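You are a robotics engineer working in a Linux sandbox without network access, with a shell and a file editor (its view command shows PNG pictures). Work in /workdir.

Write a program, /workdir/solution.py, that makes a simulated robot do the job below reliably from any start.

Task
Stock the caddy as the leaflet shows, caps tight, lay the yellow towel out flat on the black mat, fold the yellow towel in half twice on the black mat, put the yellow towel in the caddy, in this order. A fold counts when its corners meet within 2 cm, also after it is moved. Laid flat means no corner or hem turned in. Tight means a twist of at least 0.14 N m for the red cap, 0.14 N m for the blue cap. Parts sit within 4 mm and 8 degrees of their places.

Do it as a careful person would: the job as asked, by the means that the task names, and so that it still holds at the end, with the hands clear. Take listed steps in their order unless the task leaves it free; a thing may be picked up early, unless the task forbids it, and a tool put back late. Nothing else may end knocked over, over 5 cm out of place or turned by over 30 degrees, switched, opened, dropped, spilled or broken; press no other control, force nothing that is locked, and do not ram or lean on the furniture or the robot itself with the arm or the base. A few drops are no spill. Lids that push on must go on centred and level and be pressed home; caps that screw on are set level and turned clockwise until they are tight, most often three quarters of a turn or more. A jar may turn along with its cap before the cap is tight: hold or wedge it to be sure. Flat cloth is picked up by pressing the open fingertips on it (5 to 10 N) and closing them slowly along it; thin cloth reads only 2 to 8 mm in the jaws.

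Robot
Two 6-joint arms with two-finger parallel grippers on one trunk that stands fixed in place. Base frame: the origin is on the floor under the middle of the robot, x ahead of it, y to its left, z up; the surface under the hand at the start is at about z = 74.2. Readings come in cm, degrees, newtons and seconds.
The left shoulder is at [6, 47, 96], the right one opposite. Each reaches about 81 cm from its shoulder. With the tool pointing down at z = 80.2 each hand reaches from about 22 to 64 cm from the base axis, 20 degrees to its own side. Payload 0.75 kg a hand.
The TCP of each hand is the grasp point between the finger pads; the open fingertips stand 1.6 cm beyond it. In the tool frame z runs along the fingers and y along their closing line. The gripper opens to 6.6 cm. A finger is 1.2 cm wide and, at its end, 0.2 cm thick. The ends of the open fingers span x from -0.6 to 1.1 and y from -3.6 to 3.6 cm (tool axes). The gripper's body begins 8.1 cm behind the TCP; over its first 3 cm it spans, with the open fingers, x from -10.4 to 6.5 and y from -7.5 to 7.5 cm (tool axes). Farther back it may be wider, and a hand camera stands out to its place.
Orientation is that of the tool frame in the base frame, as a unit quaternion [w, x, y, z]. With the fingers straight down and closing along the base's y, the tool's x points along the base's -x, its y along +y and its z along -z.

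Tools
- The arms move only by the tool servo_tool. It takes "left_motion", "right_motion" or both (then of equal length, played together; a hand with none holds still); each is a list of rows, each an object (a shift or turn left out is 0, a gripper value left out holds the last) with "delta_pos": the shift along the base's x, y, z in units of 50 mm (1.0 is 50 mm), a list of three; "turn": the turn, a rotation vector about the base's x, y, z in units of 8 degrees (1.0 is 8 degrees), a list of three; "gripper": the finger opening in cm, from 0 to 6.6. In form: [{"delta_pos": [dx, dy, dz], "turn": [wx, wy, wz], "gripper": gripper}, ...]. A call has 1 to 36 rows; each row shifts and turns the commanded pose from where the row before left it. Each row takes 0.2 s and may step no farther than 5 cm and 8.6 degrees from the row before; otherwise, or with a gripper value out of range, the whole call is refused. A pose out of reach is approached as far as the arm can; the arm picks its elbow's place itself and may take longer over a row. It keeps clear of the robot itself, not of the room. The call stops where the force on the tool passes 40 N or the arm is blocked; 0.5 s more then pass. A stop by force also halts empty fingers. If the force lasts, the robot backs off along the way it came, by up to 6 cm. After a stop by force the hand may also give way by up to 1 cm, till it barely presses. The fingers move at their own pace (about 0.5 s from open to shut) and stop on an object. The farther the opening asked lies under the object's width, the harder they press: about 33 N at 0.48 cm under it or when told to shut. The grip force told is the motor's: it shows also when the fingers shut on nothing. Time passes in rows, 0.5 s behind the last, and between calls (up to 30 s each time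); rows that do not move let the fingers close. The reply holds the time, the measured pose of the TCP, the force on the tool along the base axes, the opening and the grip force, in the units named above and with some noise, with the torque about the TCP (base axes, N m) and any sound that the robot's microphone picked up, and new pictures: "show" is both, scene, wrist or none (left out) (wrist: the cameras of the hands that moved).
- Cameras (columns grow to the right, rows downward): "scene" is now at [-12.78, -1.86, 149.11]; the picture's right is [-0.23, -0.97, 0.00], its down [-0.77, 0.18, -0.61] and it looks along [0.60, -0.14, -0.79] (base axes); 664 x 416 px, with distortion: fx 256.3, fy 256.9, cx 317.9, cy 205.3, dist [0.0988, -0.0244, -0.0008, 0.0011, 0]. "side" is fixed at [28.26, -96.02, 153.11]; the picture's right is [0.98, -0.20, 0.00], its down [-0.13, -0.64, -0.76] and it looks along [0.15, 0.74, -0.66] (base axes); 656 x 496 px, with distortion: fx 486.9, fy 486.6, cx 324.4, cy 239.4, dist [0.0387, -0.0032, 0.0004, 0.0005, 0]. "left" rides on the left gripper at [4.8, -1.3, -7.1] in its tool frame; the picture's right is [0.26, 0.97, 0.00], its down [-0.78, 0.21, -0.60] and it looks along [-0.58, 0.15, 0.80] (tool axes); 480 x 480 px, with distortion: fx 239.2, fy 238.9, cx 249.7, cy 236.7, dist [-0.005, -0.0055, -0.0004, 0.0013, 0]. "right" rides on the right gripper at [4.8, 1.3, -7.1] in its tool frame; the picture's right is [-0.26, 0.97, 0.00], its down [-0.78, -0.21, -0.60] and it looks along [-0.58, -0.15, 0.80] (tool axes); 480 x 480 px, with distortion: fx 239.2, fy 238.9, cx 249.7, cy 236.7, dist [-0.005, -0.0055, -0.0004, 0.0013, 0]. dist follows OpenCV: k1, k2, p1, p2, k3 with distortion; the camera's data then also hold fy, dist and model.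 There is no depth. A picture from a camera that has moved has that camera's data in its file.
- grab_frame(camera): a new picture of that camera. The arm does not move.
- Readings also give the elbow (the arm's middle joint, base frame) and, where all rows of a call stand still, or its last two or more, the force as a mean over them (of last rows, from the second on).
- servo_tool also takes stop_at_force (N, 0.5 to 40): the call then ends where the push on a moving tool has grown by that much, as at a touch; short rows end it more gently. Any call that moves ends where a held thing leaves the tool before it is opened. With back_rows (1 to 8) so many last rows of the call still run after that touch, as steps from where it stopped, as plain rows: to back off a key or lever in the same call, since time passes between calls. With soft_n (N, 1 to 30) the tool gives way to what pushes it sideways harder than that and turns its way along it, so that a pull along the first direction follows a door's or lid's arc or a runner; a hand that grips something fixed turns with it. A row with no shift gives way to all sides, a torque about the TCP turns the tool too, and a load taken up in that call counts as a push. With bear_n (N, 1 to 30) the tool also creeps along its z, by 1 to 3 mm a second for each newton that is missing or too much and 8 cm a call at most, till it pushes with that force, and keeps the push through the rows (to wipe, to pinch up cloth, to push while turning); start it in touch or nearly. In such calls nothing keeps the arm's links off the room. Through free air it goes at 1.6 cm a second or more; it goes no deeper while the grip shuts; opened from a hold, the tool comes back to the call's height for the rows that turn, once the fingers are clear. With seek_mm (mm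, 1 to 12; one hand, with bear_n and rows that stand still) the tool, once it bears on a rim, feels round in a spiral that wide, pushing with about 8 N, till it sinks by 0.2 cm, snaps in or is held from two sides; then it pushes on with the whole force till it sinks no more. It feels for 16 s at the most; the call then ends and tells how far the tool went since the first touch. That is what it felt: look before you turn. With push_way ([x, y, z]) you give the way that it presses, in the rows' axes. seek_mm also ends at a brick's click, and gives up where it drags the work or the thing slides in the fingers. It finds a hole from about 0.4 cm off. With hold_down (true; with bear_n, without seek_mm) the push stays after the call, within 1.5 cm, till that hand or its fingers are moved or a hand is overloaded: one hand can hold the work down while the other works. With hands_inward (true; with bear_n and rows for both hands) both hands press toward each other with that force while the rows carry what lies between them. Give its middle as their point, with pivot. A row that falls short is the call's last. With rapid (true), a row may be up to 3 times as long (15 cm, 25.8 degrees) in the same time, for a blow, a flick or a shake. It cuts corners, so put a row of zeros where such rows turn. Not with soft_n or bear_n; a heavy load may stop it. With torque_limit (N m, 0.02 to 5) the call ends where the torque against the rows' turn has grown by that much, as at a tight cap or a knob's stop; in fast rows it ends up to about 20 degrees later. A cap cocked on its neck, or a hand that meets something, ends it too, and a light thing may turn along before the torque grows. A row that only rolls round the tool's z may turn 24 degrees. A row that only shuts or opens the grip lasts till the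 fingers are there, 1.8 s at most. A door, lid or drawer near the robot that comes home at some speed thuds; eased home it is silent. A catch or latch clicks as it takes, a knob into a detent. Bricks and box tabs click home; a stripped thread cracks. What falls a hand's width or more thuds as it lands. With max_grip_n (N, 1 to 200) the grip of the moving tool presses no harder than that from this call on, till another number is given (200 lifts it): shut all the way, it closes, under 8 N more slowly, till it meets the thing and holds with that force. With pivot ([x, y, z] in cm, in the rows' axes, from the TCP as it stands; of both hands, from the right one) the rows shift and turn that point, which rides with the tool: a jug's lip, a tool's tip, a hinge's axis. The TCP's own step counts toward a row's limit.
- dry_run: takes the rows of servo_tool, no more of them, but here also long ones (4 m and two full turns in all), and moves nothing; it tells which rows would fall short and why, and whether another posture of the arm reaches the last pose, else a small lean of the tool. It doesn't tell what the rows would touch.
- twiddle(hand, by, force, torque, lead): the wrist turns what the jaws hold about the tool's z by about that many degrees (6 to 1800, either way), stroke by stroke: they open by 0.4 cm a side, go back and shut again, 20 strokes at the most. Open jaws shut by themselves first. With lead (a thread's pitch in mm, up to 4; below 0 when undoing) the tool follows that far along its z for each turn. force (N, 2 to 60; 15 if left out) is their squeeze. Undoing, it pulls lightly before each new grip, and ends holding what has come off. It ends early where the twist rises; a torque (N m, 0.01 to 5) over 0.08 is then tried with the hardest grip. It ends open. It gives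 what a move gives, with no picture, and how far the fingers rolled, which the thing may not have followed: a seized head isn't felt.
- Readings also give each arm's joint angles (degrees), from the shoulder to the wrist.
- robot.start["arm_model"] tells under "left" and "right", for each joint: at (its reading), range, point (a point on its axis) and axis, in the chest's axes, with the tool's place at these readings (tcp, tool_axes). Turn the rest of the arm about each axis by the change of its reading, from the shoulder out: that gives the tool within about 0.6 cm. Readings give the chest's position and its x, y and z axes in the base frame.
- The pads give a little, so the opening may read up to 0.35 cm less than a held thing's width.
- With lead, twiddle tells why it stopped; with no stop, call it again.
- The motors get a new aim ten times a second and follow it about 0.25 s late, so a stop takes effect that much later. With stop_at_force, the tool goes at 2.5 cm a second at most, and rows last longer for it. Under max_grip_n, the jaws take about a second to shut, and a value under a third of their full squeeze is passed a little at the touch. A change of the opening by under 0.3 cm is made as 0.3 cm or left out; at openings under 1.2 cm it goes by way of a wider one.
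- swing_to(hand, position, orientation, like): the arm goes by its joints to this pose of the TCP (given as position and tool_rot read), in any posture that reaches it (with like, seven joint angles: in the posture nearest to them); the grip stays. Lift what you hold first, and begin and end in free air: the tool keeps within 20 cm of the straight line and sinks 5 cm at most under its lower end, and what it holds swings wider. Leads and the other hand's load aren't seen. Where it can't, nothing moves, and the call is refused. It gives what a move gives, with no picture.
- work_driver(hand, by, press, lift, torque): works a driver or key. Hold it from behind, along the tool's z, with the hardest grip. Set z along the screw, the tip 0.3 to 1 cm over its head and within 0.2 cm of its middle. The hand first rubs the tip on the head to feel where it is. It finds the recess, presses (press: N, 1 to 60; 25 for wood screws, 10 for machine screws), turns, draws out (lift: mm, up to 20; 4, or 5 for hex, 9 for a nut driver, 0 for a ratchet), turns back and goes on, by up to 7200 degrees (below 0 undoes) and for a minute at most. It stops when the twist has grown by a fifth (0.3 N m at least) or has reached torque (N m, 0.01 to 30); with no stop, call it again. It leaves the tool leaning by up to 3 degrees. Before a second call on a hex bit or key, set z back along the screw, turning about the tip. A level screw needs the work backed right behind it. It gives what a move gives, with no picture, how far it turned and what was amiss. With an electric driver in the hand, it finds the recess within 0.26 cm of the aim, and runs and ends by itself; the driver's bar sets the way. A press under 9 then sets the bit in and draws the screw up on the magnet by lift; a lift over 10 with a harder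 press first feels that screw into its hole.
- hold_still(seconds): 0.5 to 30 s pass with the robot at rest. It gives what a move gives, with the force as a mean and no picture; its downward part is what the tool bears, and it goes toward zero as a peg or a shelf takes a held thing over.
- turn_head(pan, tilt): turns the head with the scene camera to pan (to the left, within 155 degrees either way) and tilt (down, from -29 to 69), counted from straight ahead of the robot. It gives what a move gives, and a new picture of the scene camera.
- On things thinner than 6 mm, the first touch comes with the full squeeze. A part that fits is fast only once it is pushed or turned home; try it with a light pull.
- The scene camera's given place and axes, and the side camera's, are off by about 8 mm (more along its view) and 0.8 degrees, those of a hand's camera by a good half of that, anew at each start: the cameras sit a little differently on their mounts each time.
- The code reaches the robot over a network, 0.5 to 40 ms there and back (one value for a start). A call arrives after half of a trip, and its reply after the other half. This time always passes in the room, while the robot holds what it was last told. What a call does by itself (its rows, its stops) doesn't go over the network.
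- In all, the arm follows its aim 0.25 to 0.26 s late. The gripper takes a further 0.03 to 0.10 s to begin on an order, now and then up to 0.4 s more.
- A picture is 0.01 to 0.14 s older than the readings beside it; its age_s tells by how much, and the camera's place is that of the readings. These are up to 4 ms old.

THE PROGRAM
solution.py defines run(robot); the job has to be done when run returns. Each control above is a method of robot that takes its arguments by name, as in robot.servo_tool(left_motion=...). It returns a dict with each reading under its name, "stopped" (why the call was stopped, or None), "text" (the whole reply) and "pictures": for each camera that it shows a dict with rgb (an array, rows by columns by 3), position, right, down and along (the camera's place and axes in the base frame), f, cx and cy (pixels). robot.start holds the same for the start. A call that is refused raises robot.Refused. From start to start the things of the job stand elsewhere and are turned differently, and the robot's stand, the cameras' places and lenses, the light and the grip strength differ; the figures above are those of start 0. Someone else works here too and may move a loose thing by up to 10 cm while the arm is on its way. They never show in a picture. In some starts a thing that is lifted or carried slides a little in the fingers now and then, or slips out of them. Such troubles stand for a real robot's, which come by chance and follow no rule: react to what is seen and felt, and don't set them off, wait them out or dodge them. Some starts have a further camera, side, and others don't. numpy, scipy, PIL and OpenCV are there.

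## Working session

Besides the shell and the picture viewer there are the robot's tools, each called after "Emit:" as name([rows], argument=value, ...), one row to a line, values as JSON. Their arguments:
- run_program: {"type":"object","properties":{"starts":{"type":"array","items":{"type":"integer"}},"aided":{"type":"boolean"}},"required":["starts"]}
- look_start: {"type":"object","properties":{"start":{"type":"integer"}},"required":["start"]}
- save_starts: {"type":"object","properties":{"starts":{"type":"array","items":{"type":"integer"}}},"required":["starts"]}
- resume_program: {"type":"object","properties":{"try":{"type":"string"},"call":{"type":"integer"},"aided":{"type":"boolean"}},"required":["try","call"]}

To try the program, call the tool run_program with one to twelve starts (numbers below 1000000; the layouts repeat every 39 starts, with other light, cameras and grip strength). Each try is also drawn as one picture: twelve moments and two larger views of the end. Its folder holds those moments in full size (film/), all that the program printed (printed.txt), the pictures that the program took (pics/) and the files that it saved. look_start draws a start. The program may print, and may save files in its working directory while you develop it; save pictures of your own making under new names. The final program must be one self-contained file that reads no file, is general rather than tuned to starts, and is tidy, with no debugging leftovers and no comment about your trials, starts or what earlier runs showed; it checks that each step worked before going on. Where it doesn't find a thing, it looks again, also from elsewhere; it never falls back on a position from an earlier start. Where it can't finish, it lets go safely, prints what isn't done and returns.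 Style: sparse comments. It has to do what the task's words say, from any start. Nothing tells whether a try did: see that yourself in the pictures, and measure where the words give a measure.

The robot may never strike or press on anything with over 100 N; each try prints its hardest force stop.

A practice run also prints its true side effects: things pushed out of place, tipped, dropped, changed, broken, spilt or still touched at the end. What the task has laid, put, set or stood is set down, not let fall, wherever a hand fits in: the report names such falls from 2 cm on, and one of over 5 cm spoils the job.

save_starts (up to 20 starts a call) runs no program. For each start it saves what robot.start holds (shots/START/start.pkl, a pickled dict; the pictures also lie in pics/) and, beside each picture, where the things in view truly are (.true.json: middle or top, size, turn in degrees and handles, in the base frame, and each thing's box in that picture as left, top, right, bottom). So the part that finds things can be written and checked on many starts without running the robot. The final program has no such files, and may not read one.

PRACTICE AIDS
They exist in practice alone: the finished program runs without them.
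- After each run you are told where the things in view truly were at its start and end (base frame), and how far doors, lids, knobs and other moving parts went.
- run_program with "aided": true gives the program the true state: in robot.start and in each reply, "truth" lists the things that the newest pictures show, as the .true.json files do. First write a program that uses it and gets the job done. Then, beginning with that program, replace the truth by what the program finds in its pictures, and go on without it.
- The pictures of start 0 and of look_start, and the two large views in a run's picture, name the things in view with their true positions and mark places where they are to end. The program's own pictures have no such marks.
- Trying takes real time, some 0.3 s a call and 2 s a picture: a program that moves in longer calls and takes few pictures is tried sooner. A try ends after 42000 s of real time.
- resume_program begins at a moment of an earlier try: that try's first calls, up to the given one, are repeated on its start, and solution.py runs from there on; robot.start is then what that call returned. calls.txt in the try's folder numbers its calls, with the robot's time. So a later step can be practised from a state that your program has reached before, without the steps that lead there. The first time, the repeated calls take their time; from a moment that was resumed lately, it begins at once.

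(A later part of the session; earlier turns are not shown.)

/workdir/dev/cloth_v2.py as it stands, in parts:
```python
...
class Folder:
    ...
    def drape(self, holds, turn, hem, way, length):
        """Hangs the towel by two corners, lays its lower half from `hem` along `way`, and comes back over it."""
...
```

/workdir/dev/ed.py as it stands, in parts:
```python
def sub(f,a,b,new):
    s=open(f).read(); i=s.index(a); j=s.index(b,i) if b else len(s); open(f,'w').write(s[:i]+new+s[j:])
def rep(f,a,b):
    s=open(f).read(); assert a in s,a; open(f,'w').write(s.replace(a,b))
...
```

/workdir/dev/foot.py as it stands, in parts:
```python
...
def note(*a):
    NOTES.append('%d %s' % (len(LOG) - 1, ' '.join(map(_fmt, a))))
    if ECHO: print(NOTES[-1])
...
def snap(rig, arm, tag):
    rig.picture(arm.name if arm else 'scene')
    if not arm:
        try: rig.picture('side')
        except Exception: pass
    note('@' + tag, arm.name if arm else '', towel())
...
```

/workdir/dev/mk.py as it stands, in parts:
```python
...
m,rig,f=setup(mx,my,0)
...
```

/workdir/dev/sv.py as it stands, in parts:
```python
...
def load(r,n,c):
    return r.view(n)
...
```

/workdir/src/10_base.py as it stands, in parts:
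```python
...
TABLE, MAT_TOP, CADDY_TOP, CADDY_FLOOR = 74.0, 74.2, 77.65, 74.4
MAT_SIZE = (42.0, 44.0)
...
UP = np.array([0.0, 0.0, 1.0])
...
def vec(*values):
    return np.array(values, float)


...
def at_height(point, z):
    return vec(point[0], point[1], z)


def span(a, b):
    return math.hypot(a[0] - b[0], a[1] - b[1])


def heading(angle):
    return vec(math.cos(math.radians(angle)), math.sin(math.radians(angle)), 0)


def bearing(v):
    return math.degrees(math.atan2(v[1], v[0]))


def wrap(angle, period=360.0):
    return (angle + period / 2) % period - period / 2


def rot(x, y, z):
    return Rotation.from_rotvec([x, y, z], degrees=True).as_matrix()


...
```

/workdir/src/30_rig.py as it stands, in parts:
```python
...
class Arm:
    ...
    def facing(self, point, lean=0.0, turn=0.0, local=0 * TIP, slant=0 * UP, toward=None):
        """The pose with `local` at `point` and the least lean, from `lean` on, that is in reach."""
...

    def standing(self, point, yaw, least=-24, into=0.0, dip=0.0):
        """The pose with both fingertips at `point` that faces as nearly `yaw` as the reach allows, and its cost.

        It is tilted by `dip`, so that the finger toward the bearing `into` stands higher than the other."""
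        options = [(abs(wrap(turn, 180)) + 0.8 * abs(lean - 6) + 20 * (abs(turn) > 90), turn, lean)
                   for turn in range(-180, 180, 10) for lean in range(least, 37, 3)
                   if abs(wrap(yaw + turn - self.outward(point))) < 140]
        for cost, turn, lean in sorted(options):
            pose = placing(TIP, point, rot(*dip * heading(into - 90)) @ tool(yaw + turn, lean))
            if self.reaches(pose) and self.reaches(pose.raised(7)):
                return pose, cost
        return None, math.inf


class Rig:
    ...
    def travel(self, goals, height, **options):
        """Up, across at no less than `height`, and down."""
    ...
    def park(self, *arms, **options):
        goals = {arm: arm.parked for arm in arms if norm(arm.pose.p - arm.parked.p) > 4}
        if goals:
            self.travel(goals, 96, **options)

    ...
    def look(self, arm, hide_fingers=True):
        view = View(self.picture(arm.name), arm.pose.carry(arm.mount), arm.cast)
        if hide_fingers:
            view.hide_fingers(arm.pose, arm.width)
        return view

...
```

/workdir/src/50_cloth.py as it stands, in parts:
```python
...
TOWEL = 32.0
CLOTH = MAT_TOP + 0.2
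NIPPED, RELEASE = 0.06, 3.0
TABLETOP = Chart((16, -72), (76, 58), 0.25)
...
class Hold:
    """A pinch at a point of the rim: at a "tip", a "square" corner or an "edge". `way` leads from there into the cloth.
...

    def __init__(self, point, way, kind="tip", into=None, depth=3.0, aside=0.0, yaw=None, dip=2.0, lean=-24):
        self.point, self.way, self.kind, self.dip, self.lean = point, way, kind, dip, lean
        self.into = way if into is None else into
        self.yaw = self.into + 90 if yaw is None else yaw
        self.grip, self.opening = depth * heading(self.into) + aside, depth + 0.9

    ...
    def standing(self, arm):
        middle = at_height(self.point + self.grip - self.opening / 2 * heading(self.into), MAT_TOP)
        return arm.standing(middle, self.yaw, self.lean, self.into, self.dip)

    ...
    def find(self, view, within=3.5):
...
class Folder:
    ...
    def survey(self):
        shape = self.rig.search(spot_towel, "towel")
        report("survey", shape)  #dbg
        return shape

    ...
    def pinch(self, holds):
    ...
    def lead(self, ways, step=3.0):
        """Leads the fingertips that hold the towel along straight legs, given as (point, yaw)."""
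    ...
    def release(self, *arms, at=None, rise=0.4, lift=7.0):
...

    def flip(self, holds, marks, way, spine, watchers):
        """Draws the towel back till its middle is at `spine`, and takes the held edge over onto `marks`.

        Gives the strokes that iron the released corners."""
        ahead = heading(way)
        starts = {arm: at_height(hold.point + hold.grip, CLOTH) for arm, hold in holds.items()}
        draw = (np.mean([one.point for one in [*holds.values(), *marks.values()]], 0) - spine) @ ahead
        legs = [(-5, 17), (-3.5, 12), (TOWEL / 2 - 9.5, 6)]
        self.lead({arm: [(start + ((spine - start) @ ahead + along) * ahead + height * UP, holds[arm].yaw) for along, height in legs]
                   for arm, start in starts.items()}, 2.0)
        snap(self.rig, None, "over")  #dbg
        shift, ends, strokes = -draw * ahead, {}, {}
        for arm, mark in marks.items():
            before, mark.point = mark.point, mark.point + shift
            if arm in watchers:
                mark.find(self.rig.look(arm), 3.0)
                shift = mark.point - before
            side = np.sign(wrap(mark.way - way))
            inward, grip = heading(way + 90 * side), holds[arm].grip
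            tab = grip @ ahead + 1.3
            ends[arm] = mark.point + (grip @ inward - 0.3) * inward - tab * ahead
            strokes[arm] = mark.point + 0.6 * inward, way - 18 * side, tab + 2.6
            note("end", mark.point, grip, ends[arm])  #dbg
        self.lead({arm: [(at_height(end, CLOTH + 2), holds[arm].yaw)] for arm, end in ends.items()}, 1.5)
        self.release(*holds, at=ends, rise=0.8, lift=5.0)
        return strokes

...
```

View /workdir/start0/pics/000_scene.png

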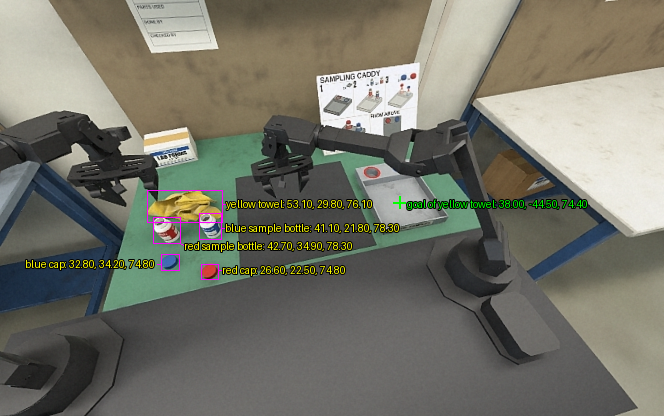

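```bash
cd /workdir
for r in 017 020; do echo == $r; grep -E '@(down|freed|anchored|swept|ironed|survey|end)' runs/${r}_start10/notes.txt | cut -c1-210 | head -24; done; python3 - <<'E'
import json
d=json.load(open('/workdir/shots/0/pics/000_scene.true.json'))
for t in (d if isinstance(d,list) else d.get('things',d)):
    if 'towel' in t['name']: print(t)
E
which gcc cc g++ clang tcc; python3 -c "import numba" 
```

```text
== 017
1 @survey 1071.62 open 0.97 top 75.8 own [[56.9,5.1,74.9],[24.9,4.1,74.3],[27.3,-27.5,74.4],[57.3,-27.0,74.9]]
23 @down left open 0.45 top 77.4 own [[46.4,3.6,74.4],[43.6,2.5,74.4],[43.7,-28.3,75.2],[46.3,-28.4,75.1]]
24 @down right open 0.45 top 77.4 own [[46.4,3.6,74.4],[43.6,2.5,74.4],[43.7,-28.3,75.2],[46.3,-28.4,75.1]]
27 @freed left open 0.47 top 77.2 own [[46.3,3.6,74.6],[44.1,2.9,75.9],[45.7,-28.6,76.1],[46.5,-28.6,74.6]]
28 @freed right open 0.47 top 77.2 own [[46.3,3.6,74.6],[44.1,2.9,75.9],[45.7,-28.6,76.1],[46.5,-28.6,74.6]]
34 @anchored left open 0.47 top 77.2 own [[46.3,3.6,74.6],[44.1,2.8,75.9],[45.9,-28.6,76.0],[46.5,-28.6,74.5]]
35 @anchored right open 0.47 top 77.2 own [[46.3,3.6,74.6],[44.1,2.8,75.9],[45.9,-28.6,76.0],[46.5,-28.6,74.5]]
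37 @swept left open 0.48 top 76.5 own [[46.4,3.6,74.3],[47.0,2.5,74.3],[48.8,-28.0,74.3],[46.5,-28.7,74.3]]
38 @swept right open 0.48 top 76.5 own [[46.4,3.6,74.3],[47.0,2.5,74.3],[48.8,-28.0,74.3],[46.5,-28.7,74.3]]
40 @ironed left open 0.48 top 76.4 own [[46.4,3.6,74.4],[46.7,2.8,75.6],[48.2,-28.1,75.1],[46.5,-28.7,74.3]]
41 @ironed right open 0.48 top 76.4 own [[46.4,3.6,74.4],[46.7,2.8,75.6],[48.2,-28.1,75.1],[46.5,-28.7,74.3]]
43 @survey 546.25 open 0.48 top 76.4 own [[46.4,3.6,74.4],[46.7,2.8,75.6],[48.2,-28.1,75.1],[46.5,-28.7,74.3]]
61 @down right open 0.27 top 78.2 own [[46.7,1.8,74.3],[46.7,1.5,75.6],[46.4,-2.0,77.5],[45.4,-3.9,74.8]]
64 @freed right open 0.28 top 77.8 own [[46.7,1.8,74.3],[46.8,1.5,75.5],[46.8,-0.3,75.4],[44.9,-3.6,76.1]]
70 @anchored right open 0.28 top 77.8 own [[46.8,1.8,74.3],[46.8,1.5,75.5],[46.9,-0.4,75.4],[44.9,-3.5,76.2]]
72 @swept right open 0.27 top 77.9 own [[46.7,1.9,74.3],[47.1,1.6,74.8],[47.2,0.3,74.3],[45.3,-3.2,76.3]]
74 @ironed right open 0.28 top 77.9 own [[46.7,1.8,74.3],[46.8,1.5,75.4],[47.5,0.0,74.7],[45.3,-3.2,76.3]]
76 @survey 298.62 open 0.28 top 77.9 own [[46.7,1.8,74.3],[46.8,1.5,75.4],[47.5,0.0,74.7],[45.3,-3.2,76.3]]
95 @down right open 0.27 top 77.6 own [[46.4,-36.0,74.6],[46.1,-36.1,75.8],[47.0,-38.5,75.0],[44.4,-40.0,76.5]]
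98 @freed right open 0.27 top 77.6 own [[46.4,-36.0,74.6],[46.1,-36.1,75.8],[47.0,-38.5,75.0],[44.4,-40.0,76.5]]
100 @survey 293.12 open 0.27 top 77.6 own [[46.4,-36.0,74.6],[46.1,-36.1,75.8],[47.0,-38.5,75.0],[44.4,-40.0,76.5]]
== 020
1 @survey 1071.62 open 0.97 top 75.8 own [[56.9,5.1,74.9],[24.9,4.1,74.3],[27.3,-27.5,74.4],[57.3,-27.0,74.9]]
24 @down left open 0.46 top 76.8 own [[43.6,3.5,75.0],[41.0,2.6,74.6],[40.5,-28.8,74.9],[43.2,-28.5,75.3]]
25 @down right open 0.46 top 76.8 own [[43.6,3.5,75.0],[41.0,2.6,74.6],[40.5,-28.8,74.9],[43.2,-28.5,75.3]]
28 @freed left open 0.48 top 76.2 own [[43.7,3.5,74.9],[41.0,2.2,75.2],[41.9,-28.5,76.2],[43.6,-28.6,74.6]]
29 @freed right open 0.48 top 76.2 own [[43.7,3.5,74.9],[41.0,2.2,75.2],[41.9,-28.5,76.2],[43.6,-28.6,74.6]]
35 @anchored left open 0.48 top 76.2 own [[43.7,3.5,74.9],[40.9,2.2,75.1],[41.9,-28.4,76.2],[43.6,-28.6,74.5]]
36 @anchored right open 0.48 top 76.2 own [[43.7,3.5,74.9],[40.9,2.2,75.1],[41.9,-28.4,76.2],[43.6,-28.6,74.5]]
38 @swept left open 0.49 top 75.9 own [[43.8,3.4,74.6],[45.2,2.1,74.9],[43.8,-28.5,75.5],[43.5,-28.8,74.3]]
39 @swept right open 0.49 top 75.9 own [[43.8,3.4,74.6],[45.2,2.1,74.9],[43.8,-28.5,75.5],[43.5,-28.8,74.3]]
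41 @ironed left open 0.49 top 76.0 own [[43.8,3.5,74.5],[44.7,1.8,75.7],[43.7,-28.5,75.5],[43.5,-28.8,74.3]]
42 @ironed right open 0.49 top 76.0 own [[43.8,3.5,74.5],[44.7,1.8,75.7],[43.7,-28.5,75.5],[43.5,-28.8,74.3]]
44 @survey 547.50 open 0.49 top 76.0 own [[43.8,3.5,74.5],[44.7,1.8,75.7],[43.7,-28.5,75.5],[43.5,-28.8,74.3]]
75 @down right open 0.28 top 78.1 own [[29.1,-1.9,77.2],[42.6,-13.9,74.8],[42.0,-21.0,75.4],[42.5,-19.9,74.3]]
76 @down left open 0.28 top 78.1 own [[29.1,-1.9,77.2],[42.6,-13.9,74.8],[42.0,-21.0,75.4],[42.5,-19.9,74.3]]
79 @freed right open 0.29 top 77.7 own [[29.1,-1.3,76.6],[43.6,-14.3,74.9],[41.9,-21.1,75.3],[42.5,-19.9,74.4]]
80 @freed left open 0.29 top 77.7 own [[29.1,-1.3,76.6],[43.6,-14.3,74.9],[41.9,-21.1,75.3],[42.5,-19.9,74.4]]
87 @anchored right open 0.29 top 77.7 own [[29.1,-1.3,76.6],[43.6,-14.3,75.1],[41.9,-21.1,75.3],[42.5,-19.9,74.4]]
89 @swept right open 0.29 top 77.5 own [[29.0,-1.2,76.5],[43.4,-14.3,74.9],[42.5,-20.6,75.0],[42.5,-19.9,74.3]]
91 @ironed right open 0.29 top 77.5 own [[29.1,-1.2,76.5],[43.6,-14.6,74.6],[42.3,-20.6,75.3],[42.5,-19.9,74.3]]
97 @anchored right open 0.29 top 77.8 own [[29.0,-2.0,76.8],[43.7,-14.6,74.6],[42.3,-20.6,75.3],[42.5,-19.9,74.3]]
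99 @swept right open 0.28 top 78.2 own [[29.0,-3.1,77.5],[43.8,-14.7,74.5],[42.4,-20.7,75.3],[42.5,-19.9,74.3]]
101 @ironed right open 0.28 top 78.2 own [[29.1,-3.1,77.2],[43.8,-14.7,74.5],[42.4,-20.7,75.3],[42.5,-19.9,74.3]]
103 @survey 311.62 open 0.28 top 78.2 own [[29.1,-3.1,77.2],[43.8,-14.7,74.5],[42.4,-20.7,75.3],[42.5,-19.9,74.3]]
105 @end right open 0.28 top 78.2 own [[29.1,-3.1,77.2],[43.8,-14.7,74.5],[42.4,-20.7,75.3],[42.5,-19.9,74.3]]
{'name': 'yellow towel', 'centre': [53.1, 29.8, 76.1], 'corners': [[47.2, 19.0, 74.1], [60.9, 27.5, 74.7], [55.8, 44.0, 74.1], [52.6, 42.9, 75.6]], 'top_z': 80.7, 'own_corners': [[47.7, 30.5, 74.1], [47.2, 19.0, 74.1], [52.9, 20.0, 75.8], [55.8, 44.0, 74.1]], 'lies_open': 0.2, 'box': [147, 190, 222, 222]}which: no gcc in (/usr/local/sbin:/usr/local/bin:/usr/sbin:/usr/bin:/sbin:/bin)
which: no cc in (/usr/local/sbin:/usr/local/bin:/usr/sbin:/usr/bin:/sbin:/bin)
which: no g++ in (/usr/local/sbin:/usr/local/bin:/usr/sbin:/usr/bin:/sbin:/bin)
which: no clang in (/usr/local/sbin:/usr/local/bin:/usr/sbin:/usr/bin:/sbin:/bin)
which: no tcc in (/usr/local/sbin:/usr/local/bin:/usr/sbin:/usr/bin:/sbin:/bin)
Traceback (most recent call last):
  File "<string>", line 1, in <module>
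    import numba
ModuleNotFoundError: No module named 'numba'
```

```bash
cd /workdir; cat dev/e4.py | head -70; cut -c1-200 runs/015_start10/notes.txt | head -40; ls runs/015_start10/pics | head -60; cat dev/wv.py
```

```text
def go(rig, mat, f):
    left, right = rig.arms
    corners, ahead = f.survey().corners()
    holds = {left: Tab(corners[3], ahead - 45, ahead - 45, ahead - 135, 3.3, opening=3.8),
             right: Tab(corners[0], ahead + 45, ahead, ahead - 90, 2.5, 1.1 * heading(ahead + 90), opening=3.2, lean=0)}
    f.drape(holds, 90 - ahead, vec(f.near + 18, -16, 0), 90, 32.0)
    corners, ahead = f.survey().corners()
    note("half", vec(*(span(corners[k - 1], corners[k]) for k in range(4))), ahead)
    f.splay = 27
    holds = {arm: Tab(corner, ahead - 45 * arm.side, ahead, ahead - 90 * arm.side, 2.8, 1.1 * heading(ahead - 90 * arm.side), opening=4.0, lean=27)
             for arm, corner in ((left, corners[3]), (right, corners[0]))}
    f.drape(holds, -ahead, vec(f.near + 6, -10, 0), 0, 32.0)
    f.splay = 0
    corners, ahead = f.survey().corners()
    note("quarter", vec(*(span(corners[k - 1], corners[k]) for k in range(4))), ahead)
    f.stow(corners, ahead)
1 @survey 1071.62 open 0.97 top 75.8 own [[56.9,5.1,74.9],[24.9,4.1,74.3],[27.3,-27.5,74.4],[57.3,-27.0,74.9]]
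3 find [-0.30 -0.20 0.00] 1.22 103.46
4 find [-0.70 -0.60 0.00] 4.10 102.06
8 at [0.01 -0.11 -0.55] [0.02 -0.04 -0.40] 0 0
9 pressed 1.30 [-0.11 -0.05 -0.20] [-0.01 -0.04 -0.20]
10 shut 3.60 [-0.43 0.11 -0.19] [-0.20 -0.06 -0.23] 0.18 0.22 None
11 @shut left open 0.94 top 75.9 own [[56.3,4.8,74.8],[26.3,2.9,74.3],[27.6,-27.3,74.4],[56.2,-27.1,74.8]]
12 @shut right open 0.94 top 75.9 own [[56.3,4.8,74.8],[26.3,2.9,74.3],[27.6,-27.3,74.4],[56.2,-27.1,74.8]]
13 led [26.41 2.79 75.69] [27.95 -26.53 76.93] 0.18 0.22
14 led [27.92 -16.84 107.01] [56.59 -17.03 107.04] 0.18 0.22
16 @hang  open 0.1 top 108.8 own [[26.2,-13.4,77.2],[27.7,-16.8,106.9],[57.2,-16.7,107.2],[57.9,-16.4,78.2]]
17 led [27.53 4.78 84.79] [55.94 4.18 85.23] 0.18 0.22
19 @laid  open 0.66 top 86.2 own [[25.9,-12.9,74.3],[26.9,5.0,84.6],[56.3,4.4,85.4],[57.6,-15.6,74.8]]
20 led [27.64 -5.01 80.27] [56.06 -5.41 80.64] 0.18 0.22
22 @over  open 0.54 top 81.7 own [[25.9,-12.9,74.3],[27.2,-4.9,80.1],[56.5,-5.1,80.7],[57.6,-15.6,74.8]]
23 find [1.00 -1.10 0.00] 40.03 32.09
23 end [26.59 -15.60 74.40] [2.14 2.30 0.00] [28.73 -13.30 74.40]
24 find [1.70 -1.70 0.00] -0.65 86.72
24 end [58.97 -16.20 74.40] [-1.14 2.31 0.00] [57.83 -13.89 74.40]
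24 apart 28.40 29.10
25 led [28.73 -12.83 75.33] [57.65 -13.95 75.46] 0.18 0.22
27 @down left open 0.42 top 77.4 own [[25.9,-12.9,74.3],[28.5,-13.3,74.8],[58.4,-13.5,75.0],[57.2,-16.4,75.0]]
28 @down right open 0.42 top 77.4 own [[25.9,-12.9,74.3],[28.5,-13.3,74.8],[58.4,-13.5,74.9],[57.2,-16.4,75.0]]
29 open [0.04 -0.11 0.02] [-0.00 0.03 0.01]
31 @freed left open 0.44 top 77.0 own [[25.9,-12.9,74.3],[28.1,-13.8,74.8],[58.0,-15.0,74.7],[56.5,-17.2,74.3]]
32 @freed right open 0.44 top 77.0 own [[25.9,-12.9,74.3],[28.1,-13.8,74.8],[58.0,-15.0,74.7],[56.5,-17.2,74.3]]
34 @survey 480.19 open 0.44 top 77.0 own [[25.9,-12.9,74.3],[28.1,-13.8,74.8],[58.0,-15.0,74.7],[56.5,-17.2,74.3]]
34 half [10.78 32.26 13.76 33.58] 0.00
36 find [-0.40 -0.60 0.00] 6.84 101.78
37 find [-0.30 -0.10 0.00] -0.46 98.60
41 EXC Traceback (most recent call last):   File "solution.py", line 1389, in run     _run(_Tap(robot))     ~~~~^^^^^^^^^^^^^   File "solution.py", line 1320, in run     go(rig,mat,Folder(rig,mat,at_h
406_scene.json
406_scene.png
407_scene.json
407_scene.png
409_left.json
409_left.png
410_right.json
410_right.png
417_left.json
417_left.png
418_right.json
418_right.png
421_scene.json
421_scene.png
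422_side.json
422_side.png
424_scene.json
424_scene.png
425_side.json
425_side.png
427_scene.json
427_scene.png
428_side.json
428_side.png
429_left.json
429_left.png
430_right.json
430_right.png
433_left.json
433_left.png
434_right.json
434_right.png
437_left.json
437_left.png
438_right.json
438_right.png
440_scene.json
440_scene.png
442_left.json
442_left.png
443_right.json
443_right.png
# usage: wv.py run_start n n n ... : raw pictures of these calls
exec(open('/workdir/dev/lib.py').read())
r=Replay(sys.argv[1]); fs=[];lab=[]
for a in sys.argv[2:]:
    for (n,c),f in r.files.items():
        if n==int(a): fs.append(f); lab.append(f'{n} {c}')
mont(fs,'v/a.png',int(os.environ.get('C',4)),int(os.environ.get('W',400)),lab)
```

```bash
cd /workdir; python3 - <<'E'
import cv2,numpy as np
d='runs/015_start10/pics/'
ims=[cv2.imread(d+f)[60:380,150:550] for f in ('407_scene.png','422_side.png','425_side.png','428_side.png')]
s=[cv2.resize(cv2.imread(d+f)[100:300,200:450],(400,320),interpolation=cv2.INTER_CUBIC) for f in ('406_scene.png','421_scene.png','424_scene.png','440_scene.png')]
ims=[cv2.imread(d+f)[100:420,130:530] for f in ('422_side.png','425_side.png','428_side.png')]+[cv2.resize(cv2.imread(d+'429_left.png'),(400,400))[:320]]
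cv2.imwrite('v/a.png',np.vstack([np.hstack(s),np.hstack(ims)]))
E
```

```text
(no output)
```

View /workdir/v/a.png

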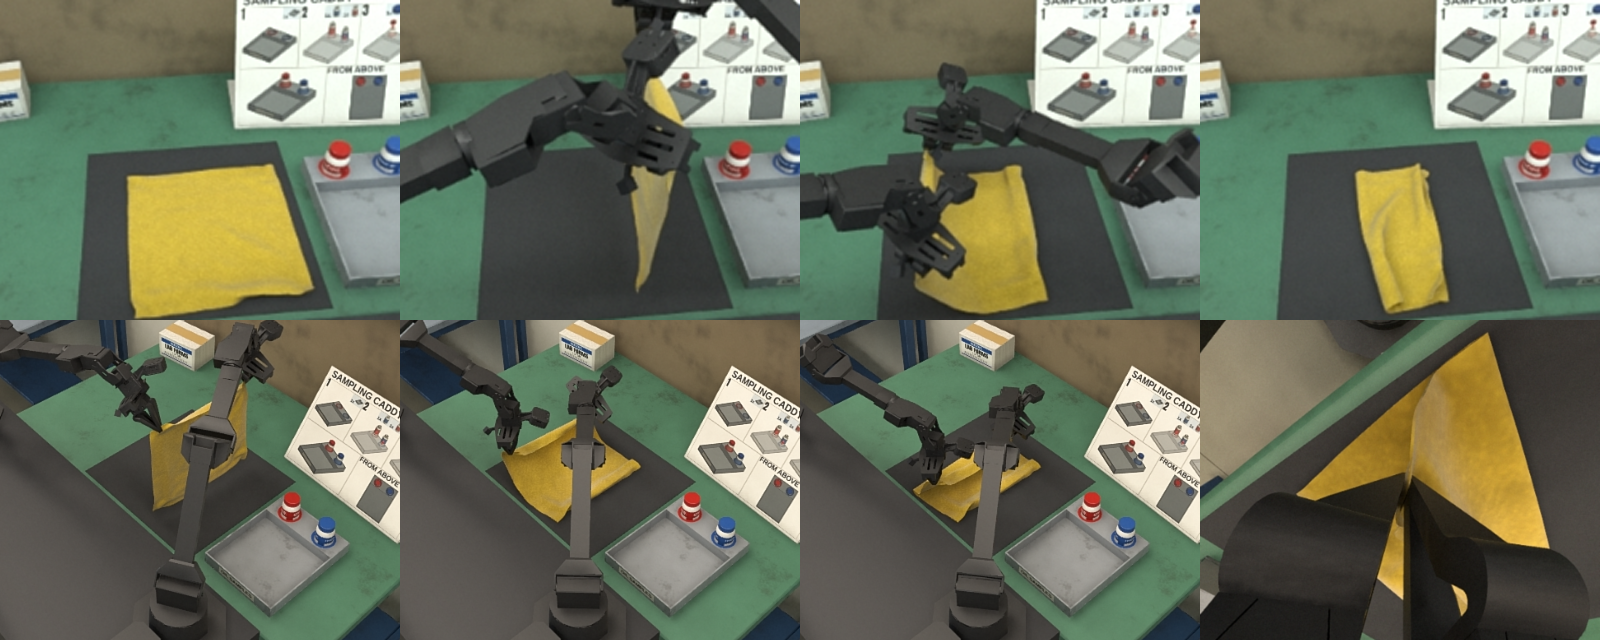

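```bash
cd /workdir; sed -n '/def stow/,$p' dev/cloth_v3.py; cat dev/mk.py; sed -n 1,200p dev/mock.py | head -120; cat dev/ed.py; grep -E '^(7[6-9]|8[0-9]|9[0-9]|100) ' runs/017_start10/notes.txt | cut -c1-170
```

```text
    def stow(self, corners, ahead):
        arm, edge = self.rig.right, 0.4 * corners[0] + 0.6 * corners[1]
        hold = Hold(edge, ahead + 90, False, depth=3.6, yaw=ahead, dip=6)
        self.pinch({arm: hold})
        across, floor = vec(0, 1, 0), at_height(self.bay, CADDY_FLOOR) + vec(1.6, 0, 0)
        start = self.held[arm][0]
        self.lead({arm: [(at_height(start - 3 * across, CLOTH + 8), 0), (floor + 13 * across + 8 * UP, 0), (floor + 7 * across + 8 * UP, 0)]}, 2.0)
        snap(self.rig, None, "rim")  #dbg
        self.lead({arm: [(floor - 3 * across + 6 * UP, 0), (floor - 6.5 * across + 2.5 * UP, 0)]}, 1.5)
        snap(self.rig, None, "laid")  #dbg
        self.release(arm, rise=1.0)
        self.survey()


import sys
sys.argv=[sys.argv[0]]+sys.argv[1:]
_a=sys.argv[1:]
__name__='x'
exec(open('/workdir/dev/mock.py').read())
exec(open(_a[0]).read())
mx,my=(float(_a[1]),float(_a[2])) if len(_a)>2 else (44.5,-8)
m,rig,f=setup(mx,my,0)
m.x=np.column_stack([mx-19+m.uv[:,0],np.clip(-13,my-4,my+5)-16+m.uv[:,1],np.full(len(m.uv),74.35)]); m.v=0*m.x
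ECHO=False
try: go(rig,f.mat,f)
except Exception: traceback.print_exc()
print('\n'.join(n[:170] for n in NOTES if n.split()[1] not in('@shut','@down','@freed','@anchored','@swept','@ironed','pressed','sweep','open','grip','led'))); print('clock',m.clock,'gap',m.gap)
mont(m.film,'/workdir/v/mock.png',6,260)
import sys
exec(open('/workdir/dev/lib.py').read())
from scipy.spatial.transform import Rotation as Ro
S0=shot(0)
def _hand():
    P=[[x,y,z] for x in np.linspace(-10.4,7,18) for y in np.linspace(-7.5,7.5,16) for z in(-8.1,-9.5,-11.1,-13) if x in(-10.4,7) or abs(y)==7.5 or z==-8.1]
    P+=[[5*np.cos(a),5*np.sin(a),z] for a in np.linspace(0,6.2,20) for z in np.arange(-24,-12,2.)]
    P+=[[x,y,z] for z in np.arange(-8,1.7,1.) for x in(-1,1) for y in(-3.5,0,3.5)]
    return np.array(P)
HANDP=_hand()
from scipy.spatial import cKDTree
def gap(a,b):
    return 99 if norm(a.p-b.p)>35 else cKDTree(a.at(HANDP)).query(b.at(HANDP))[0].min()
class Mock:
    Refused=RuntimeError
    def __init__(self,mat,seed,S=32.,N=15):
        self.rng=rng=np.random.default_rng(seed); self.mat=mat; self.N=N; self.clock=0.; self.film=[]; self.gap=(99,)
        g=np.mgrid[0:N,0:N].reshape(2,-1).T*S/(N-1); self.uv=g; idx=np.arange(N*N).reshape(N,N)
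        E=[(idx[:-1],idx[1:],1),(idx[:,:-1],idx[:,1:],1),(idx[:-1,:-1],idx[1:,1:],.7),(idx[1:,:-1],idx[:-1,1:],.7),(idx[:-2],idx[2:],.08),(idx[:,:-2],idx[:,2:],.08)]
        self.a=np.concatenate([e[0].ravel() for e in E]); self.b=np.concatenate([e[1].ravel() for e in E]); self.k=np.concatenate([np.full(e[0].size,e[2]) for e in E])
        self.l=np.linalg.norm(g[self.a]-g[self.b],axis=1)
        self.quads=np.stack([idx[:-1,:-1],idx[1:,:-1],idx[1:,1:],idx[:-1,1:]],-1).reshape(-1,4); self.cs=[idx[0,0],idx[-1,0],idx[-1,-1],idx[0,-1]]
        u,v=(g[:,0]+g[:,1]-S)/2**.5,(g[:,0]-g[:,1])/2**.5
        self.x=np.column_stack([56+v*.3+np.sin(u/3+rng.random()*6),25+u*.6,77+2*np.sin(v*.9)+rng.random(N*N)*.3]); self.v=0*self.x
        self.arms={'left':Arm('left',1),'right':Arm('right',-1)}; self.pose={n:a.parked for n,a in self.arms.items()}; self.w={n:6.6 for n in self.arms}; self.att={n:None for n in self.arms}
        self.mount={n:rawpose_rel(n) for n in self.arms}
        for _ in range(40): self.step()
        self.start=self.reply()
    def step(self,dt=.025):
        x0=self.x.copy(); self.v[:,2]-=981*dt*.6; self.v*=.9; x=self.x+self.v*dt; n=len(x); push=np.zeros(n)
        for it in range(14):
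            d=x[self.b]-x[self.a]; L=np.linalg.norm(d,axis=1)+1e-9; c=d*((L-self.l)/L*self.k*.27)[:,None]
            for j in range(3): x[:,j]+=np.bincount(self.a,c[:,j],n)-np.bincount(self.b,c[:,j],n)
            for nme,at in self.att.items():
                if at is not None:
                    tip=self.pose[nme].at(TIP); r=x-tip; L=np.linalg.norm(r,axis=1)+1e-9; x=tip+r*np.minimum(1,at[1]/L)[:,None]
            pen=np.maximum(74.35-x[:,2],0); x[:,2]+=pen; t=x[:,:2]-x0[:,:2]; L=np.linalg.norm(t,axis=1)+1e-9; push+=pen*.8; use=np.minimum(L,push); push-=use; x[:,:2]-=t*(use/L)[:,None]
        self.v=(x-x0)/dt; self.x=x; self.clock+=dt
    def reply(self,pics={}):
        r={'stopped':None,'clock':self.clock,'pictures':pics,'truth':[{'name':'yellow towel','own_corners':self.x[self.cs].round(1).tolist(),'top_z':round(self.x[:,2].max(),1)}]}
        for n,p in self.pose.items():
            q=Ro.from_matrix(p.R).as_quat(); r[n+'_position']=p.p.tolist(); r[n+'_tool_rot']=[q[3],*q[:3]]; r[n+'_grip_width']=self.w[n] if self.att[n] is None else .25; r[n+'_finger_force']=0; r[n+'_ft_force']=r[n+'_torque']=[0,0,0]
        return r
    def servo_tool(self,left_motion=None,right_motion=None,**o):
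        M={n:m for n,m in(('left',left_motion),('right',right_motion)) if m}
        assert len({len(m) for m in M.values()})==1 and len(next(iter(M.values())))<=36
        for k in range(len(next(iter(M.values())))):
            for s in range(8):
                for n,m in M.items():
                    d,t=np.array(m[k].get('delta_pos',[0,0,0]))*5,np.array(m[k].get('turn',[0,0,0]))*8; assert norm(d)<=5 and norm(t)<=8.6*(3 if o.get('rapid') else 1)
                    self.pose[n]=self.pose[n].nudged(np.r_[d,t]/8)
                if any(a is not None for a in self.att.values()) or abs(self.v).max()>3: self.step()
                else: self.clock+=.025
            for n,m in M.items():
                q=self.arms[n].joints(self.pose[n])
                if not(-97<q[1]<72 and 20<q[2]<170 and abs(q[4])<124 and abs(q[5])<172) or norm(self.arms[n].forward(q).p-self.pose[n].p)>.1: print('!! limit',n,q,self.pose[n].p)
                w=m[k].get('gripper')
                if w is not None:
                    if w==0 and self.w[n]>0:
                        d=np.linalg.norm((self.x-self.pose[n].at(TIP))[:,:2],axis=1); near=np.where(d<max(1.6,d.min()+.01))[0]
                        if d.min()<2.2: self.att[n]=(near,np.maximum((np.linalg.norm(self.uv[:,None]-self.uv[near],axis=2)+d[near]*.5).min(1),.01))
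                    if w>0: self.att[n]=None
                    self.w[n]=w
            g=gap(self.pose['left'],self.pose['right'])
            if g<self.gap[0]: self.gap=(g,self.pose['left'].p,self.pose['right'].p)
        for _ in range(20): self.step()
        return self.reply()
    def grab_frame(self,camera):
        p=dict(S0['pictures'][camera]); pose=SCENE if camera=='scene' else self.pose[camera].carry(self.mount[camera])
        v=View({**p,'rgb':p['rgb'][:2,:2]},pose,np.zeros(3)); im=np.zeros_like(p['rgb']); im[:]=(72,100,84)
        def poly(pts,col):
            if (pose.local(pts)[:,2]>1).all(): cv2.fillConvexPoly(im,(np.clip(v.project(pts),-3000,3000)*16).astype(np.int32),col,cv2.LINE_AA,4)
        for i in range(6):
            for j in range(6): poly(self.mat.at((np.array([[0,0,0],[1,0,0],[1,1,0],[0,1,0]])+vec(i-3,j-3,0))/6*vec(42,44,0)),(60,60,60))
        for q in self.quads: poly(self.x[q],(200,170,70))
        if camera=='scene': self.film.append(im[80:400,120:520,::-1].copy())
        p.update(rgb=im,position=pose.p,right=pose.R[:,0],down=pose.R[:,1],along=pose.R[:,2]); return self.reply({camera:p})
def rawpose_rel(n):
    w,x,y,z=S0[n+'_tool_rot']; return Pose(vec(*S0[n+'_position']),Ro.from_quat([x,y,z,w]).as_matrix()).relative(rawpose(S0['pictures'][n]))
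SCENE=rawpose(S0['pictures']['scene'])
def setup(mx,my,seed=0):
    mat=upright(vec(mx,my,MAT_TOP)); m=Mock(mat,seed); LOG.clear(); rig=Rig(_Tap(m)); rig.scene_cast=np.zeros(3)
    for a in rig.arms: a.mount,a.cast=m.mount[a.name],np.zeros(3)
    return m,rig,Folder(rig,mat,mat.p+vec(-6.5,-36.5,0))
if __name__=='__main__':
    mx,my=float(sys.argv[1]),float(sys.argv[2]); m,rig,f=setup(mx,my,int(sys.argv[3]))
    ECHO=False
    for kv in sys.argv[4:]: OPT[kv.split('=')[0]]=float(kv.split('=')[1])
    try: f.stow(*f.fold_twice(*f.flatten()))
    except Exception: traceback.print_exc()
    print('\n'.join(n[:150] for n in NOTES if n.split()[1] in('FAIL','kite','second','state','half','quarter','beside','@survey'))); print('clock',m.clock)
    mont(m.film,'/workdir/v/mock.png',6,260)
def sub(f,a,b,new):
    s=open(f).read(); i=s.index(a); j=s.index(b,i) if b else len(s); open(f,'w').write(s[:i]+new+s[j:])
def rep(f,a,b):
    s=open(f).read(); assert a in s,a; open(f,'w').write(s.replace(a,b))
B,V,G,P,C,M=['/workdir/src/'+n+'.py' for n in('10_base','20_vision','30_rig','40_parts','50_cloth','90_main')]
76 @survey 298.62 open 0.28 top 77.9 own [[46.7,1.8,74.3],[46.8,1.5,75.4],[47.5,0.0,74.7],[45.3,-3.2,76.3]]
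76 quarter [16.32 17.03 16.00 15.55] 0.00
78 find [41.55 -15.55 74.40] [0.10 -0.70 0.00] 2.09 185.22
83 pressed [-0.17 -0.11 -0.49] [41.72 -14.08 74.69]
84 sweep 0.81 anchor slid [0.94 -0.65 0.10] 
84 grip [0.17 3.72 0.00]
85 @shut right open 0.26 top 77.4 own [[46.7,1.8,74.3],[46.7,1.6,75.5],[47.6,0.2,74.9],[45.4,-3.1,76.0]]
86 led [41.94 -13.84 76.02] 0.78
87 led [39.81 -38.25 81.58] 0.78
89 @rim  open 0.24 top 82.8 own [[45.5,-24.4,74.3],[45.5,-24.6,75.6],[46.4,-26.6,75.0],[43.7,-27.8,76.3]]
90 led [39.90 -51.56 76.93] 0.78
92 @laid  open 0.26 top 78.1 own [[46.4,-36.0,74.6],[46.2,-36.1,75.9],[47.1,-38.6,75.0],[44.4,-40.1,76.5]]
95 @down right open 0.27 top 77.6 own [[46.4,-36.0,74.6],[46.1,-36.1,75.8],[47.0,-38.5,75.0],[44.4,-40.0,76.5]]
96 open [0.11 -0.04 -0.03]
98 @freed right open 0.27 top 77.6 own [[46.4,-36.0,74.6],[46.1,-36.1,75.8],[47.0,-38.5,75.0],[44.4,-40.0,76.5]]
100 @survey 293.12 open 0.27 top 77.6 own [[46.4,-36.0,74.6],[46.1,-36.1,75.8],[47.0,-38.5,75.0],[44.4,-40.0,76.5]]
```

```bash
cd /workdir; cp src/50_cloth.py dev/cloth_v5.py; python3 - <<'E'
exec(open('/workdir/dev/ed.py').read())
sub(C,"    def flip(self",None,'''    def drape(self, holds, way, line):
        """Hangs the towel, draws its lower half onto the mat with the hem at `line`, and brings the held edge
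        back onto that hem, along the bearing `way`. So the held corners need not turn over."""
        ahead, across, (one, other) = heading(way), heading(way + 90), (hold.point for hold in holds.values())
        angle = wrap(way + 90 - bearing(one - other), 180)
        turn, ways, marks = rot(0, 0, angle), {}, {}
        for arm, hold in holds.items():
            corner, grip = line + turn @ (hold.point - (one + other) / 2), turn @ hold.grip
            base, length = corner + grip @ across * across, TOWEL + grip @ ahead
            legs = [(-4.5, length + 3)] * 4 + [(-1.5, length), (8.5, length - 4), (12.5, length - 6.5),
                                               (20.5, length - 18.5), (16, length - 18), (8, 6)]
            stops = [at_height(self.held[arm][0], CLOTH + 14) - 4 * ahead] + [base - back * ahead + height * UP for back, height in legs]
            ways[arm] = [(stop, hold.yaw + angle) for stop in stops]
            marks[arm] = Hold(corner, hold.way + angle, hold.kind)
        self.lead({arm: stops[:5] for arm, stops in ways.items()}, 3.0)
        snap(self.rig, None, "hang")  #dbg
        self.lead({arm: stops[5:8] for arm, stops in ways.items()}, 2.0)
        snap(self.rig, None, "drawn")  #dbg
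        self.lead({arm: stops[8:] for arm, stops in ways.items()}, 2.0)
        snap(self.rig, None, "over")  #dbg
        ends = {}
        for arm, mark in marks.items():
            mark.find(self.rig.look(arm))
            into, grip = turn @ heading(holds[arm].into), turn @ holds[arm].grip
            ends[arm] = mark.point + grip - 0.5 * (grip @ into) * into
            note("end", mark.point, grip, ends[arm])  #dbg
        self.lead({arm: [(at_height(end, CLOTH + 2.2), ways[arm][-1][1])] for arm, end in ends.items()}, 1.5)
        self.release(*holds, at=ends, rise=0.9, lift=5.0)

    def fold_once(self, corners, ahead):
        holds = {arm: Hold(corner, ahead - 45 * arm.side, "square", ahead, 1.8, 1.1 * heading(ahead - 90 * arm.side), ahead - 90 * arm.side)
                 for arm, corner in zip(self.rig.arms, (corners[3], corners[0]))}
        self.pinch(holds)
        self.drape(holds, 180, vec(self.near + 4.5, np.clip(-17, self.mat.p[1] - 4, self.mat.p[1] + 4), CLOTH))

    def fold_again(self, corners, ahead):
        """The hands work close together here, so they lean away from each other."""
        left, right = self.rig.arms
        holds = {right: Hold(corners[2], ahead - 135, "tip", ahead + 180, 2.6, 1.8 * heading(ahead - 90), ahead + 90, 4, 20),
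                 left: Hold(corners[3], ahead - 45, "square", ahead - 90, 3.2, 1.8 * heading(ahead), ahead + 180, 7, -24)}
        self.slants = {left: (vec(24, 0, 0), None), right: (vec(0, 0, 0), 90)}
        self.pinch({right: holds[right]})
        self.pinch({left: holds[left]})
        self.drape(holds, 90, vec(self.near + 10.5, min(self.mat.p[1] + MAT_SIZE[1] / 2 - 2, 0), CLOTH))
        self.slants = {}

    def stow(self, corners, ahead):
        """Takes the towel by its last fold and draws it over the caddy's rim."""
        arm = self.rig.right
        self.pinch({arm: Hold((corners[0] + corners[1]) / 2, ahead + 90, "edge", depth=3.6, yaw=ahead, dip=6)})
        across, floor = vec(0, 1, 0), at_height(self.bay, CADDY_FLOOR)
        self.lead({arm: [(at_height(self.held[arm][0] - 3 * across, CLOTH + 8), 0),
                         (floor + 13 * across + 8 * UP, 0), (floor + 7 * across + 8 * UP, 0)]}, 2.0)
        snap(self.rig, None, "rim")  #dbg
        self.lead({arm: [(floor - 3 * across + 6 * UP, 0), (floor - 6.5 * across + 2.5 * UP, 0)]}, 1.5)
        snap(self.rig, None, "laid")  #dbg
        self.release(arm, rise=1.0)
        self.survey()
''')
rep(C,"dip=2.0, lean=-24):","dip=2.0, lean=6):")
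rep(G,"def standing(self, point, yaw, least=-24, into=0.0, dip=0.0):","def standing(self, point, yaw, best=6, into=0.0, dip=0.0):")
rep(G,"0.8 * abs(lean - 6) + 20","0.8 * abs(lean - best) + 20")
rep(G,"for lean in range(least, 37, 3)","for lean in range(-24, 37, 3)")
rep(C,"RELEASE = 0.06, 3.0","RELEASE = 0.06, 2.2")
E
cat > dev/e10.py <<'E'
def go(rig, mat, f):
    right = rig.right
    f.fold_once(*f.survey().corners())
    corners, ahead = f.survey().corners()
    note("half", vec(*(span(corners[k - 1], corners[k]) for k in range(4))), ahead, *corners)
    f.fold_again(corners, ahead)
    corners, ahead = f.survey().corners()
    note("quarter", vec(*(span(corners[k - 1], corners[k]) for k in range(4))), ahead, *corners)
    rig.travel({right: right.facing(vec(30, -10, 86))}, 90); snap(rig, right, 'end')
    f.stow(corners, ahead)
E
time python3 dev/mk.py dev/e10.py; python3 dev/mk.py dev/e10.py 49.5 -23 | grep -E '!!|Err|Fail|clock';  python3 dev/mk.py dev/e10.py 49.5 -8 | grep -E '!!|Err|Fail|clock'
```

```text
1 @survey 1075.12 open None top 74.4 own [[25.5,-28.0,74.4],[57.5,-28.0,74.4],[57.5,4.0,74.4],[25.5,4.0,74.4]]
3 find [25.45 4.05 74.40] [-0.30 -0.20 0.00] -0.00 92.98
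4 find [25.45 -28.05 74.40] [0.20 -0.30 0.00] -0.10 92.61
15 @hang  open None top 108.7 own [[21.7,-27.1,105.3],[22.6,-26.5,77.4],[22.6,2.7,77.5],[21.6,2.8,105.8]]
17 @drawn  open None top 99.2 own [[38.6,-27.1,95.8],[28.5,-27.7,74.4],[28.8,4.0,74.4],[38.6,2.8,96.4]]
19 @over  open None top 81.4 own [[34.1,-27.0,78.2],[28.5,-27.7,74.4],[28.8,4.0,74.4],[34.4,3.0,78.6]]
20 find [28.50 3.75 74.40] [0.50 -0.30 0.00] 0.79 91.30
20 end [28.50 3.75 74.40] [1.80 -1.10 0.00] [29.40 2.65 74.40]
21 find [28.20 -27.55 74.40] [0.20 0.50 0.00] -1.18 90.27
21 end [28.20 -27.55 74.40] [1.86 1.04 0.00] [29.13 -26.51 74.40]
34 @survey 538.38 open None top 76.8 own [[26.6,-27.6,74.4],[28.5,-27.7,74.4],[28.8,4.0,74.4],[26.5,3.8,74.4]]
34 half [31.75 17.25 31.25 17.27] 0.00 [26.75 -27.75 74.40] [44.00 -28.00 74.40] [44.00 3.25 74.40] [26.75 4.00 74.40]
36 find [42.10 4.75 74.40] [-1.90 1.50 0.00] 12.13 95.13
46 find [27.25 4.35 74.40] [0.50 0.35 0.00] -1.14 81.29
56 @hang  open None top 107.7 own [[29.6,7.4,78.3],[26.5,7.6,78.8],[30.7,6.7,102.8],[28.1,6.6,103.6]]
58 @drawn  open None top 98.2 own [[29.0,1.2,74.4],[21.5,-1.0,74.4],[30.7,-10.3,93.3],[28.0,-10.2,94.2]]
60 @over  open None top 80.6 own [[28.9,0.7,74.4],[21.5,-1.0,74.4],[30.2,-6.5,76.3],[27.8,-5.6,77.8]]
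clock 68.79999999999852 gap (np.float64(0.33116818814152593), array([28.45,  0.12, 80.82]), array([39.16,  2.06, 81.08]))
clock 68.99999999999856 gap (np.float64(0.37054314492216506), array([33.13, -6.89, 80.82]), array([43.85, -4.85, 81.08]))
clock 69.39999999999866 gap (np.float64(0.0930431341817422), array([33.55, -1.71, 92.29]), array([44.18, -0.13, 92.81]))Traceback (most recent call last):
  File "/workdir/dev/mk.py", line 11, in <module>
    try: go(rig,f.mat,f)
         ~~^^^^^^^^^^^^^
  File "<string>", line 6, in go
  File "/workdir/src/50_cloth.py", line 406, in fold_again
    self.drape(holds, 90, vec(self.near + 10.5, min(self.mat.p[1] + MAT_SIZE[1] / 2 - 2, 0), CLOTH))
    ~~~~~~~~~~^^^^^^^^^^^^^^^^^^^^^^^^^^^^^^^^^^^^^^^^^^^^^^^^^^^^^^^^^^^^^^^^^^^^^^^^^^^^^^^^^^^^^^
  File "/workdir/src/50_cloth.py", line 385, in drape
    mark.find(self.rig.look(arm))
    ~~~~~~~~~^^^^^^^^^^^^^^^^^^^^
  File "/workdir/src/50_cloth.py", line 99, in find
    raise Failure("the towel is not where it was")
x.Failure: the towel is not where it was

real	0m5.946s
user	0m5.502s
sys	0m0.319s
Traceback (most recent call last):
  File "/workdir/dev/mk.py", line 11, in <module>
    try: go(rig,f.mat,f)
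         ~~^^^^^^^^^^^^^
  File "<string>", line 6, in go
  File "/workdir/src/50_cloth.py", line 406, in fold_again
    self.drape(holds, 90, vec(self.near + 10.5, min(self.mat.p[1] + MAT_SIZE[1] / 2 - 2, 0), CLOTH))
    ~~~~~~~~~~^^^^^^^^^^^^^^^^^^^^^^^^^^^^^^^^^^^^^^^^^^^^^^^^^^^^^^^^^^^^^^^^^^^^^^^^^^^^^^^^^^^^^^
  File "/workdir/src/50_cloth.py", line 385, in drape
    mark.find(self.rig.look(arm))
    ~~~~~~~~~^^^^^^^^^^^^^^^^^^^^
  File "/workdir/src/50_cloth.py", line 99, in find
    raise Failure("the towel is not where it was")
x.Failure: the towel is not where it was
Traceback (most recent call last):
  File "/workdir/dev/mk.py", line 11, in <module>
    try: go(rig,f.mat,f)
         ~~^^^^^^^^^^^^^
  File "<string>", line 6, in go
  File "/workdir/src/50_cloth.py", line 406, in fold_again
    self.drape(holds, 90, vec(self.near + 10.5, min(self.mat.p[1] + MAT_SIZE[1] / 2 - 2, 0), CLOTH))
    ~~~~~~~~~~^^^^^^^^^^^^^^^^^^^^^^^^^^^^^^^^^^^^^^^^^^^^^^^^^^^^^^^^^^^^^^^^^^^^^^^^^^^^^^^^^^^^^^
  File "/workdir/src/50_cloth.py", line 385, in drape
    mark.find(self.rig.look(arm))
    ~~~~~~~~~^^^^^^^^^^^^^^^^^^^^
  File "/workdir/src/50_cloth.py", line 99, in find
    raise Failure("the towel is not where it was")
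x.Failure: the towel is not where it was
```

```bash
cd /workdir; python3 - <<'E'
exec(open('/workdir/dev/ed.py').read())
rep(C,"ahead + 180, 2.6, 1.8 * heading(ahead - 90), ahead + 90, 4, 20)","ahead + 180, 2.3, 1.8 * heading(ahead - 90), ahead + 90, 4, 20)")
rep(C,"3.2, 1.8 * heading(ahead), ahead + 180, 7, -24)","3.2, 1.7 * heading(ahead), ahead + 180, 7, -24)")
rep(C,"right: (vec(0, 0, 0), 90)}","right: (vec(-13, 0, 0), 90)}")
rep(C,"""        self.pinch({right: holds[right]})
""","""        self.pinch({right: holds[right]})
        self.lead({right: [(at_height(self.held[right][0], CLOTH + 2), ahead + 90)]})
""")
E
cat > /tmp/e.py <<'E'
def go(rig, mat, f):
    Hold.find=lambda *a,**k: None
    y=np.clip(-17, mat.p[1]-4, mat.p[1]+4); n=f.near
    sq=lambda x0,x1,y0,y1:[vec(x0,y0,CLOTH),vec(x1,y0,CLOTH),vec(x1,y1,CLOTH),vec(x0,y1,CLOTH)]
    m=rig.robot._r
    def put(c):
        m.x=np.column_stack([c[0][0]+m.uv[:,0]/32*(c[1][0]-c[0][0]),c[0][1]+m.uv[:,1]/32*(c[2][1]-c[0][1]),np.full(len(m.uv),74.35)]); m.v=0*m.x; return c
    f.fold_once(put(sq(n+3,n+35,y-16,y+16)),0); rig.park(*rig.arms)
    f.fold_again(put(sq(n+4.5,n+20.5,y-16,y+16)),0); rig.park(*rig.arms)
    yc=min(mat.p[1]+20,0)
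    f.stow(put(sq(n+2.5,n+18.5,yc-16,yc)),0)
E
for a in "44.5 -8" "49.5 -8" "49.5 -23" "44.5 -23"; do python3 dev/mk.py /tmp/e.py $a 2>&1 | grep -E '!!|Err|Fail|clock|line'; done
```

```text
clock 105.40000000000684 gap (np.float64(0.2981403780569406), array([26.73,  0.25, 96.42]), array([40.36, -3.59, 96.42]))
clock 106.60000000000711 gap (np.float64(0.41808438729909236), array([31.48,  0.49, 96.42]), array([45.24, -3.97, 96.42]))
clock 107.20000000000725 gap (np.float64(0.34830262143235907), array([31.05,  0.1 , 96.83]), array([44.16, -8.68, 96.83]))
clock 107.20000000000725 gap (np.float64(0.6036777382499366), array([26.45,  0.07, 96.83]), array([39.72, -8.51, 96.83]))
```

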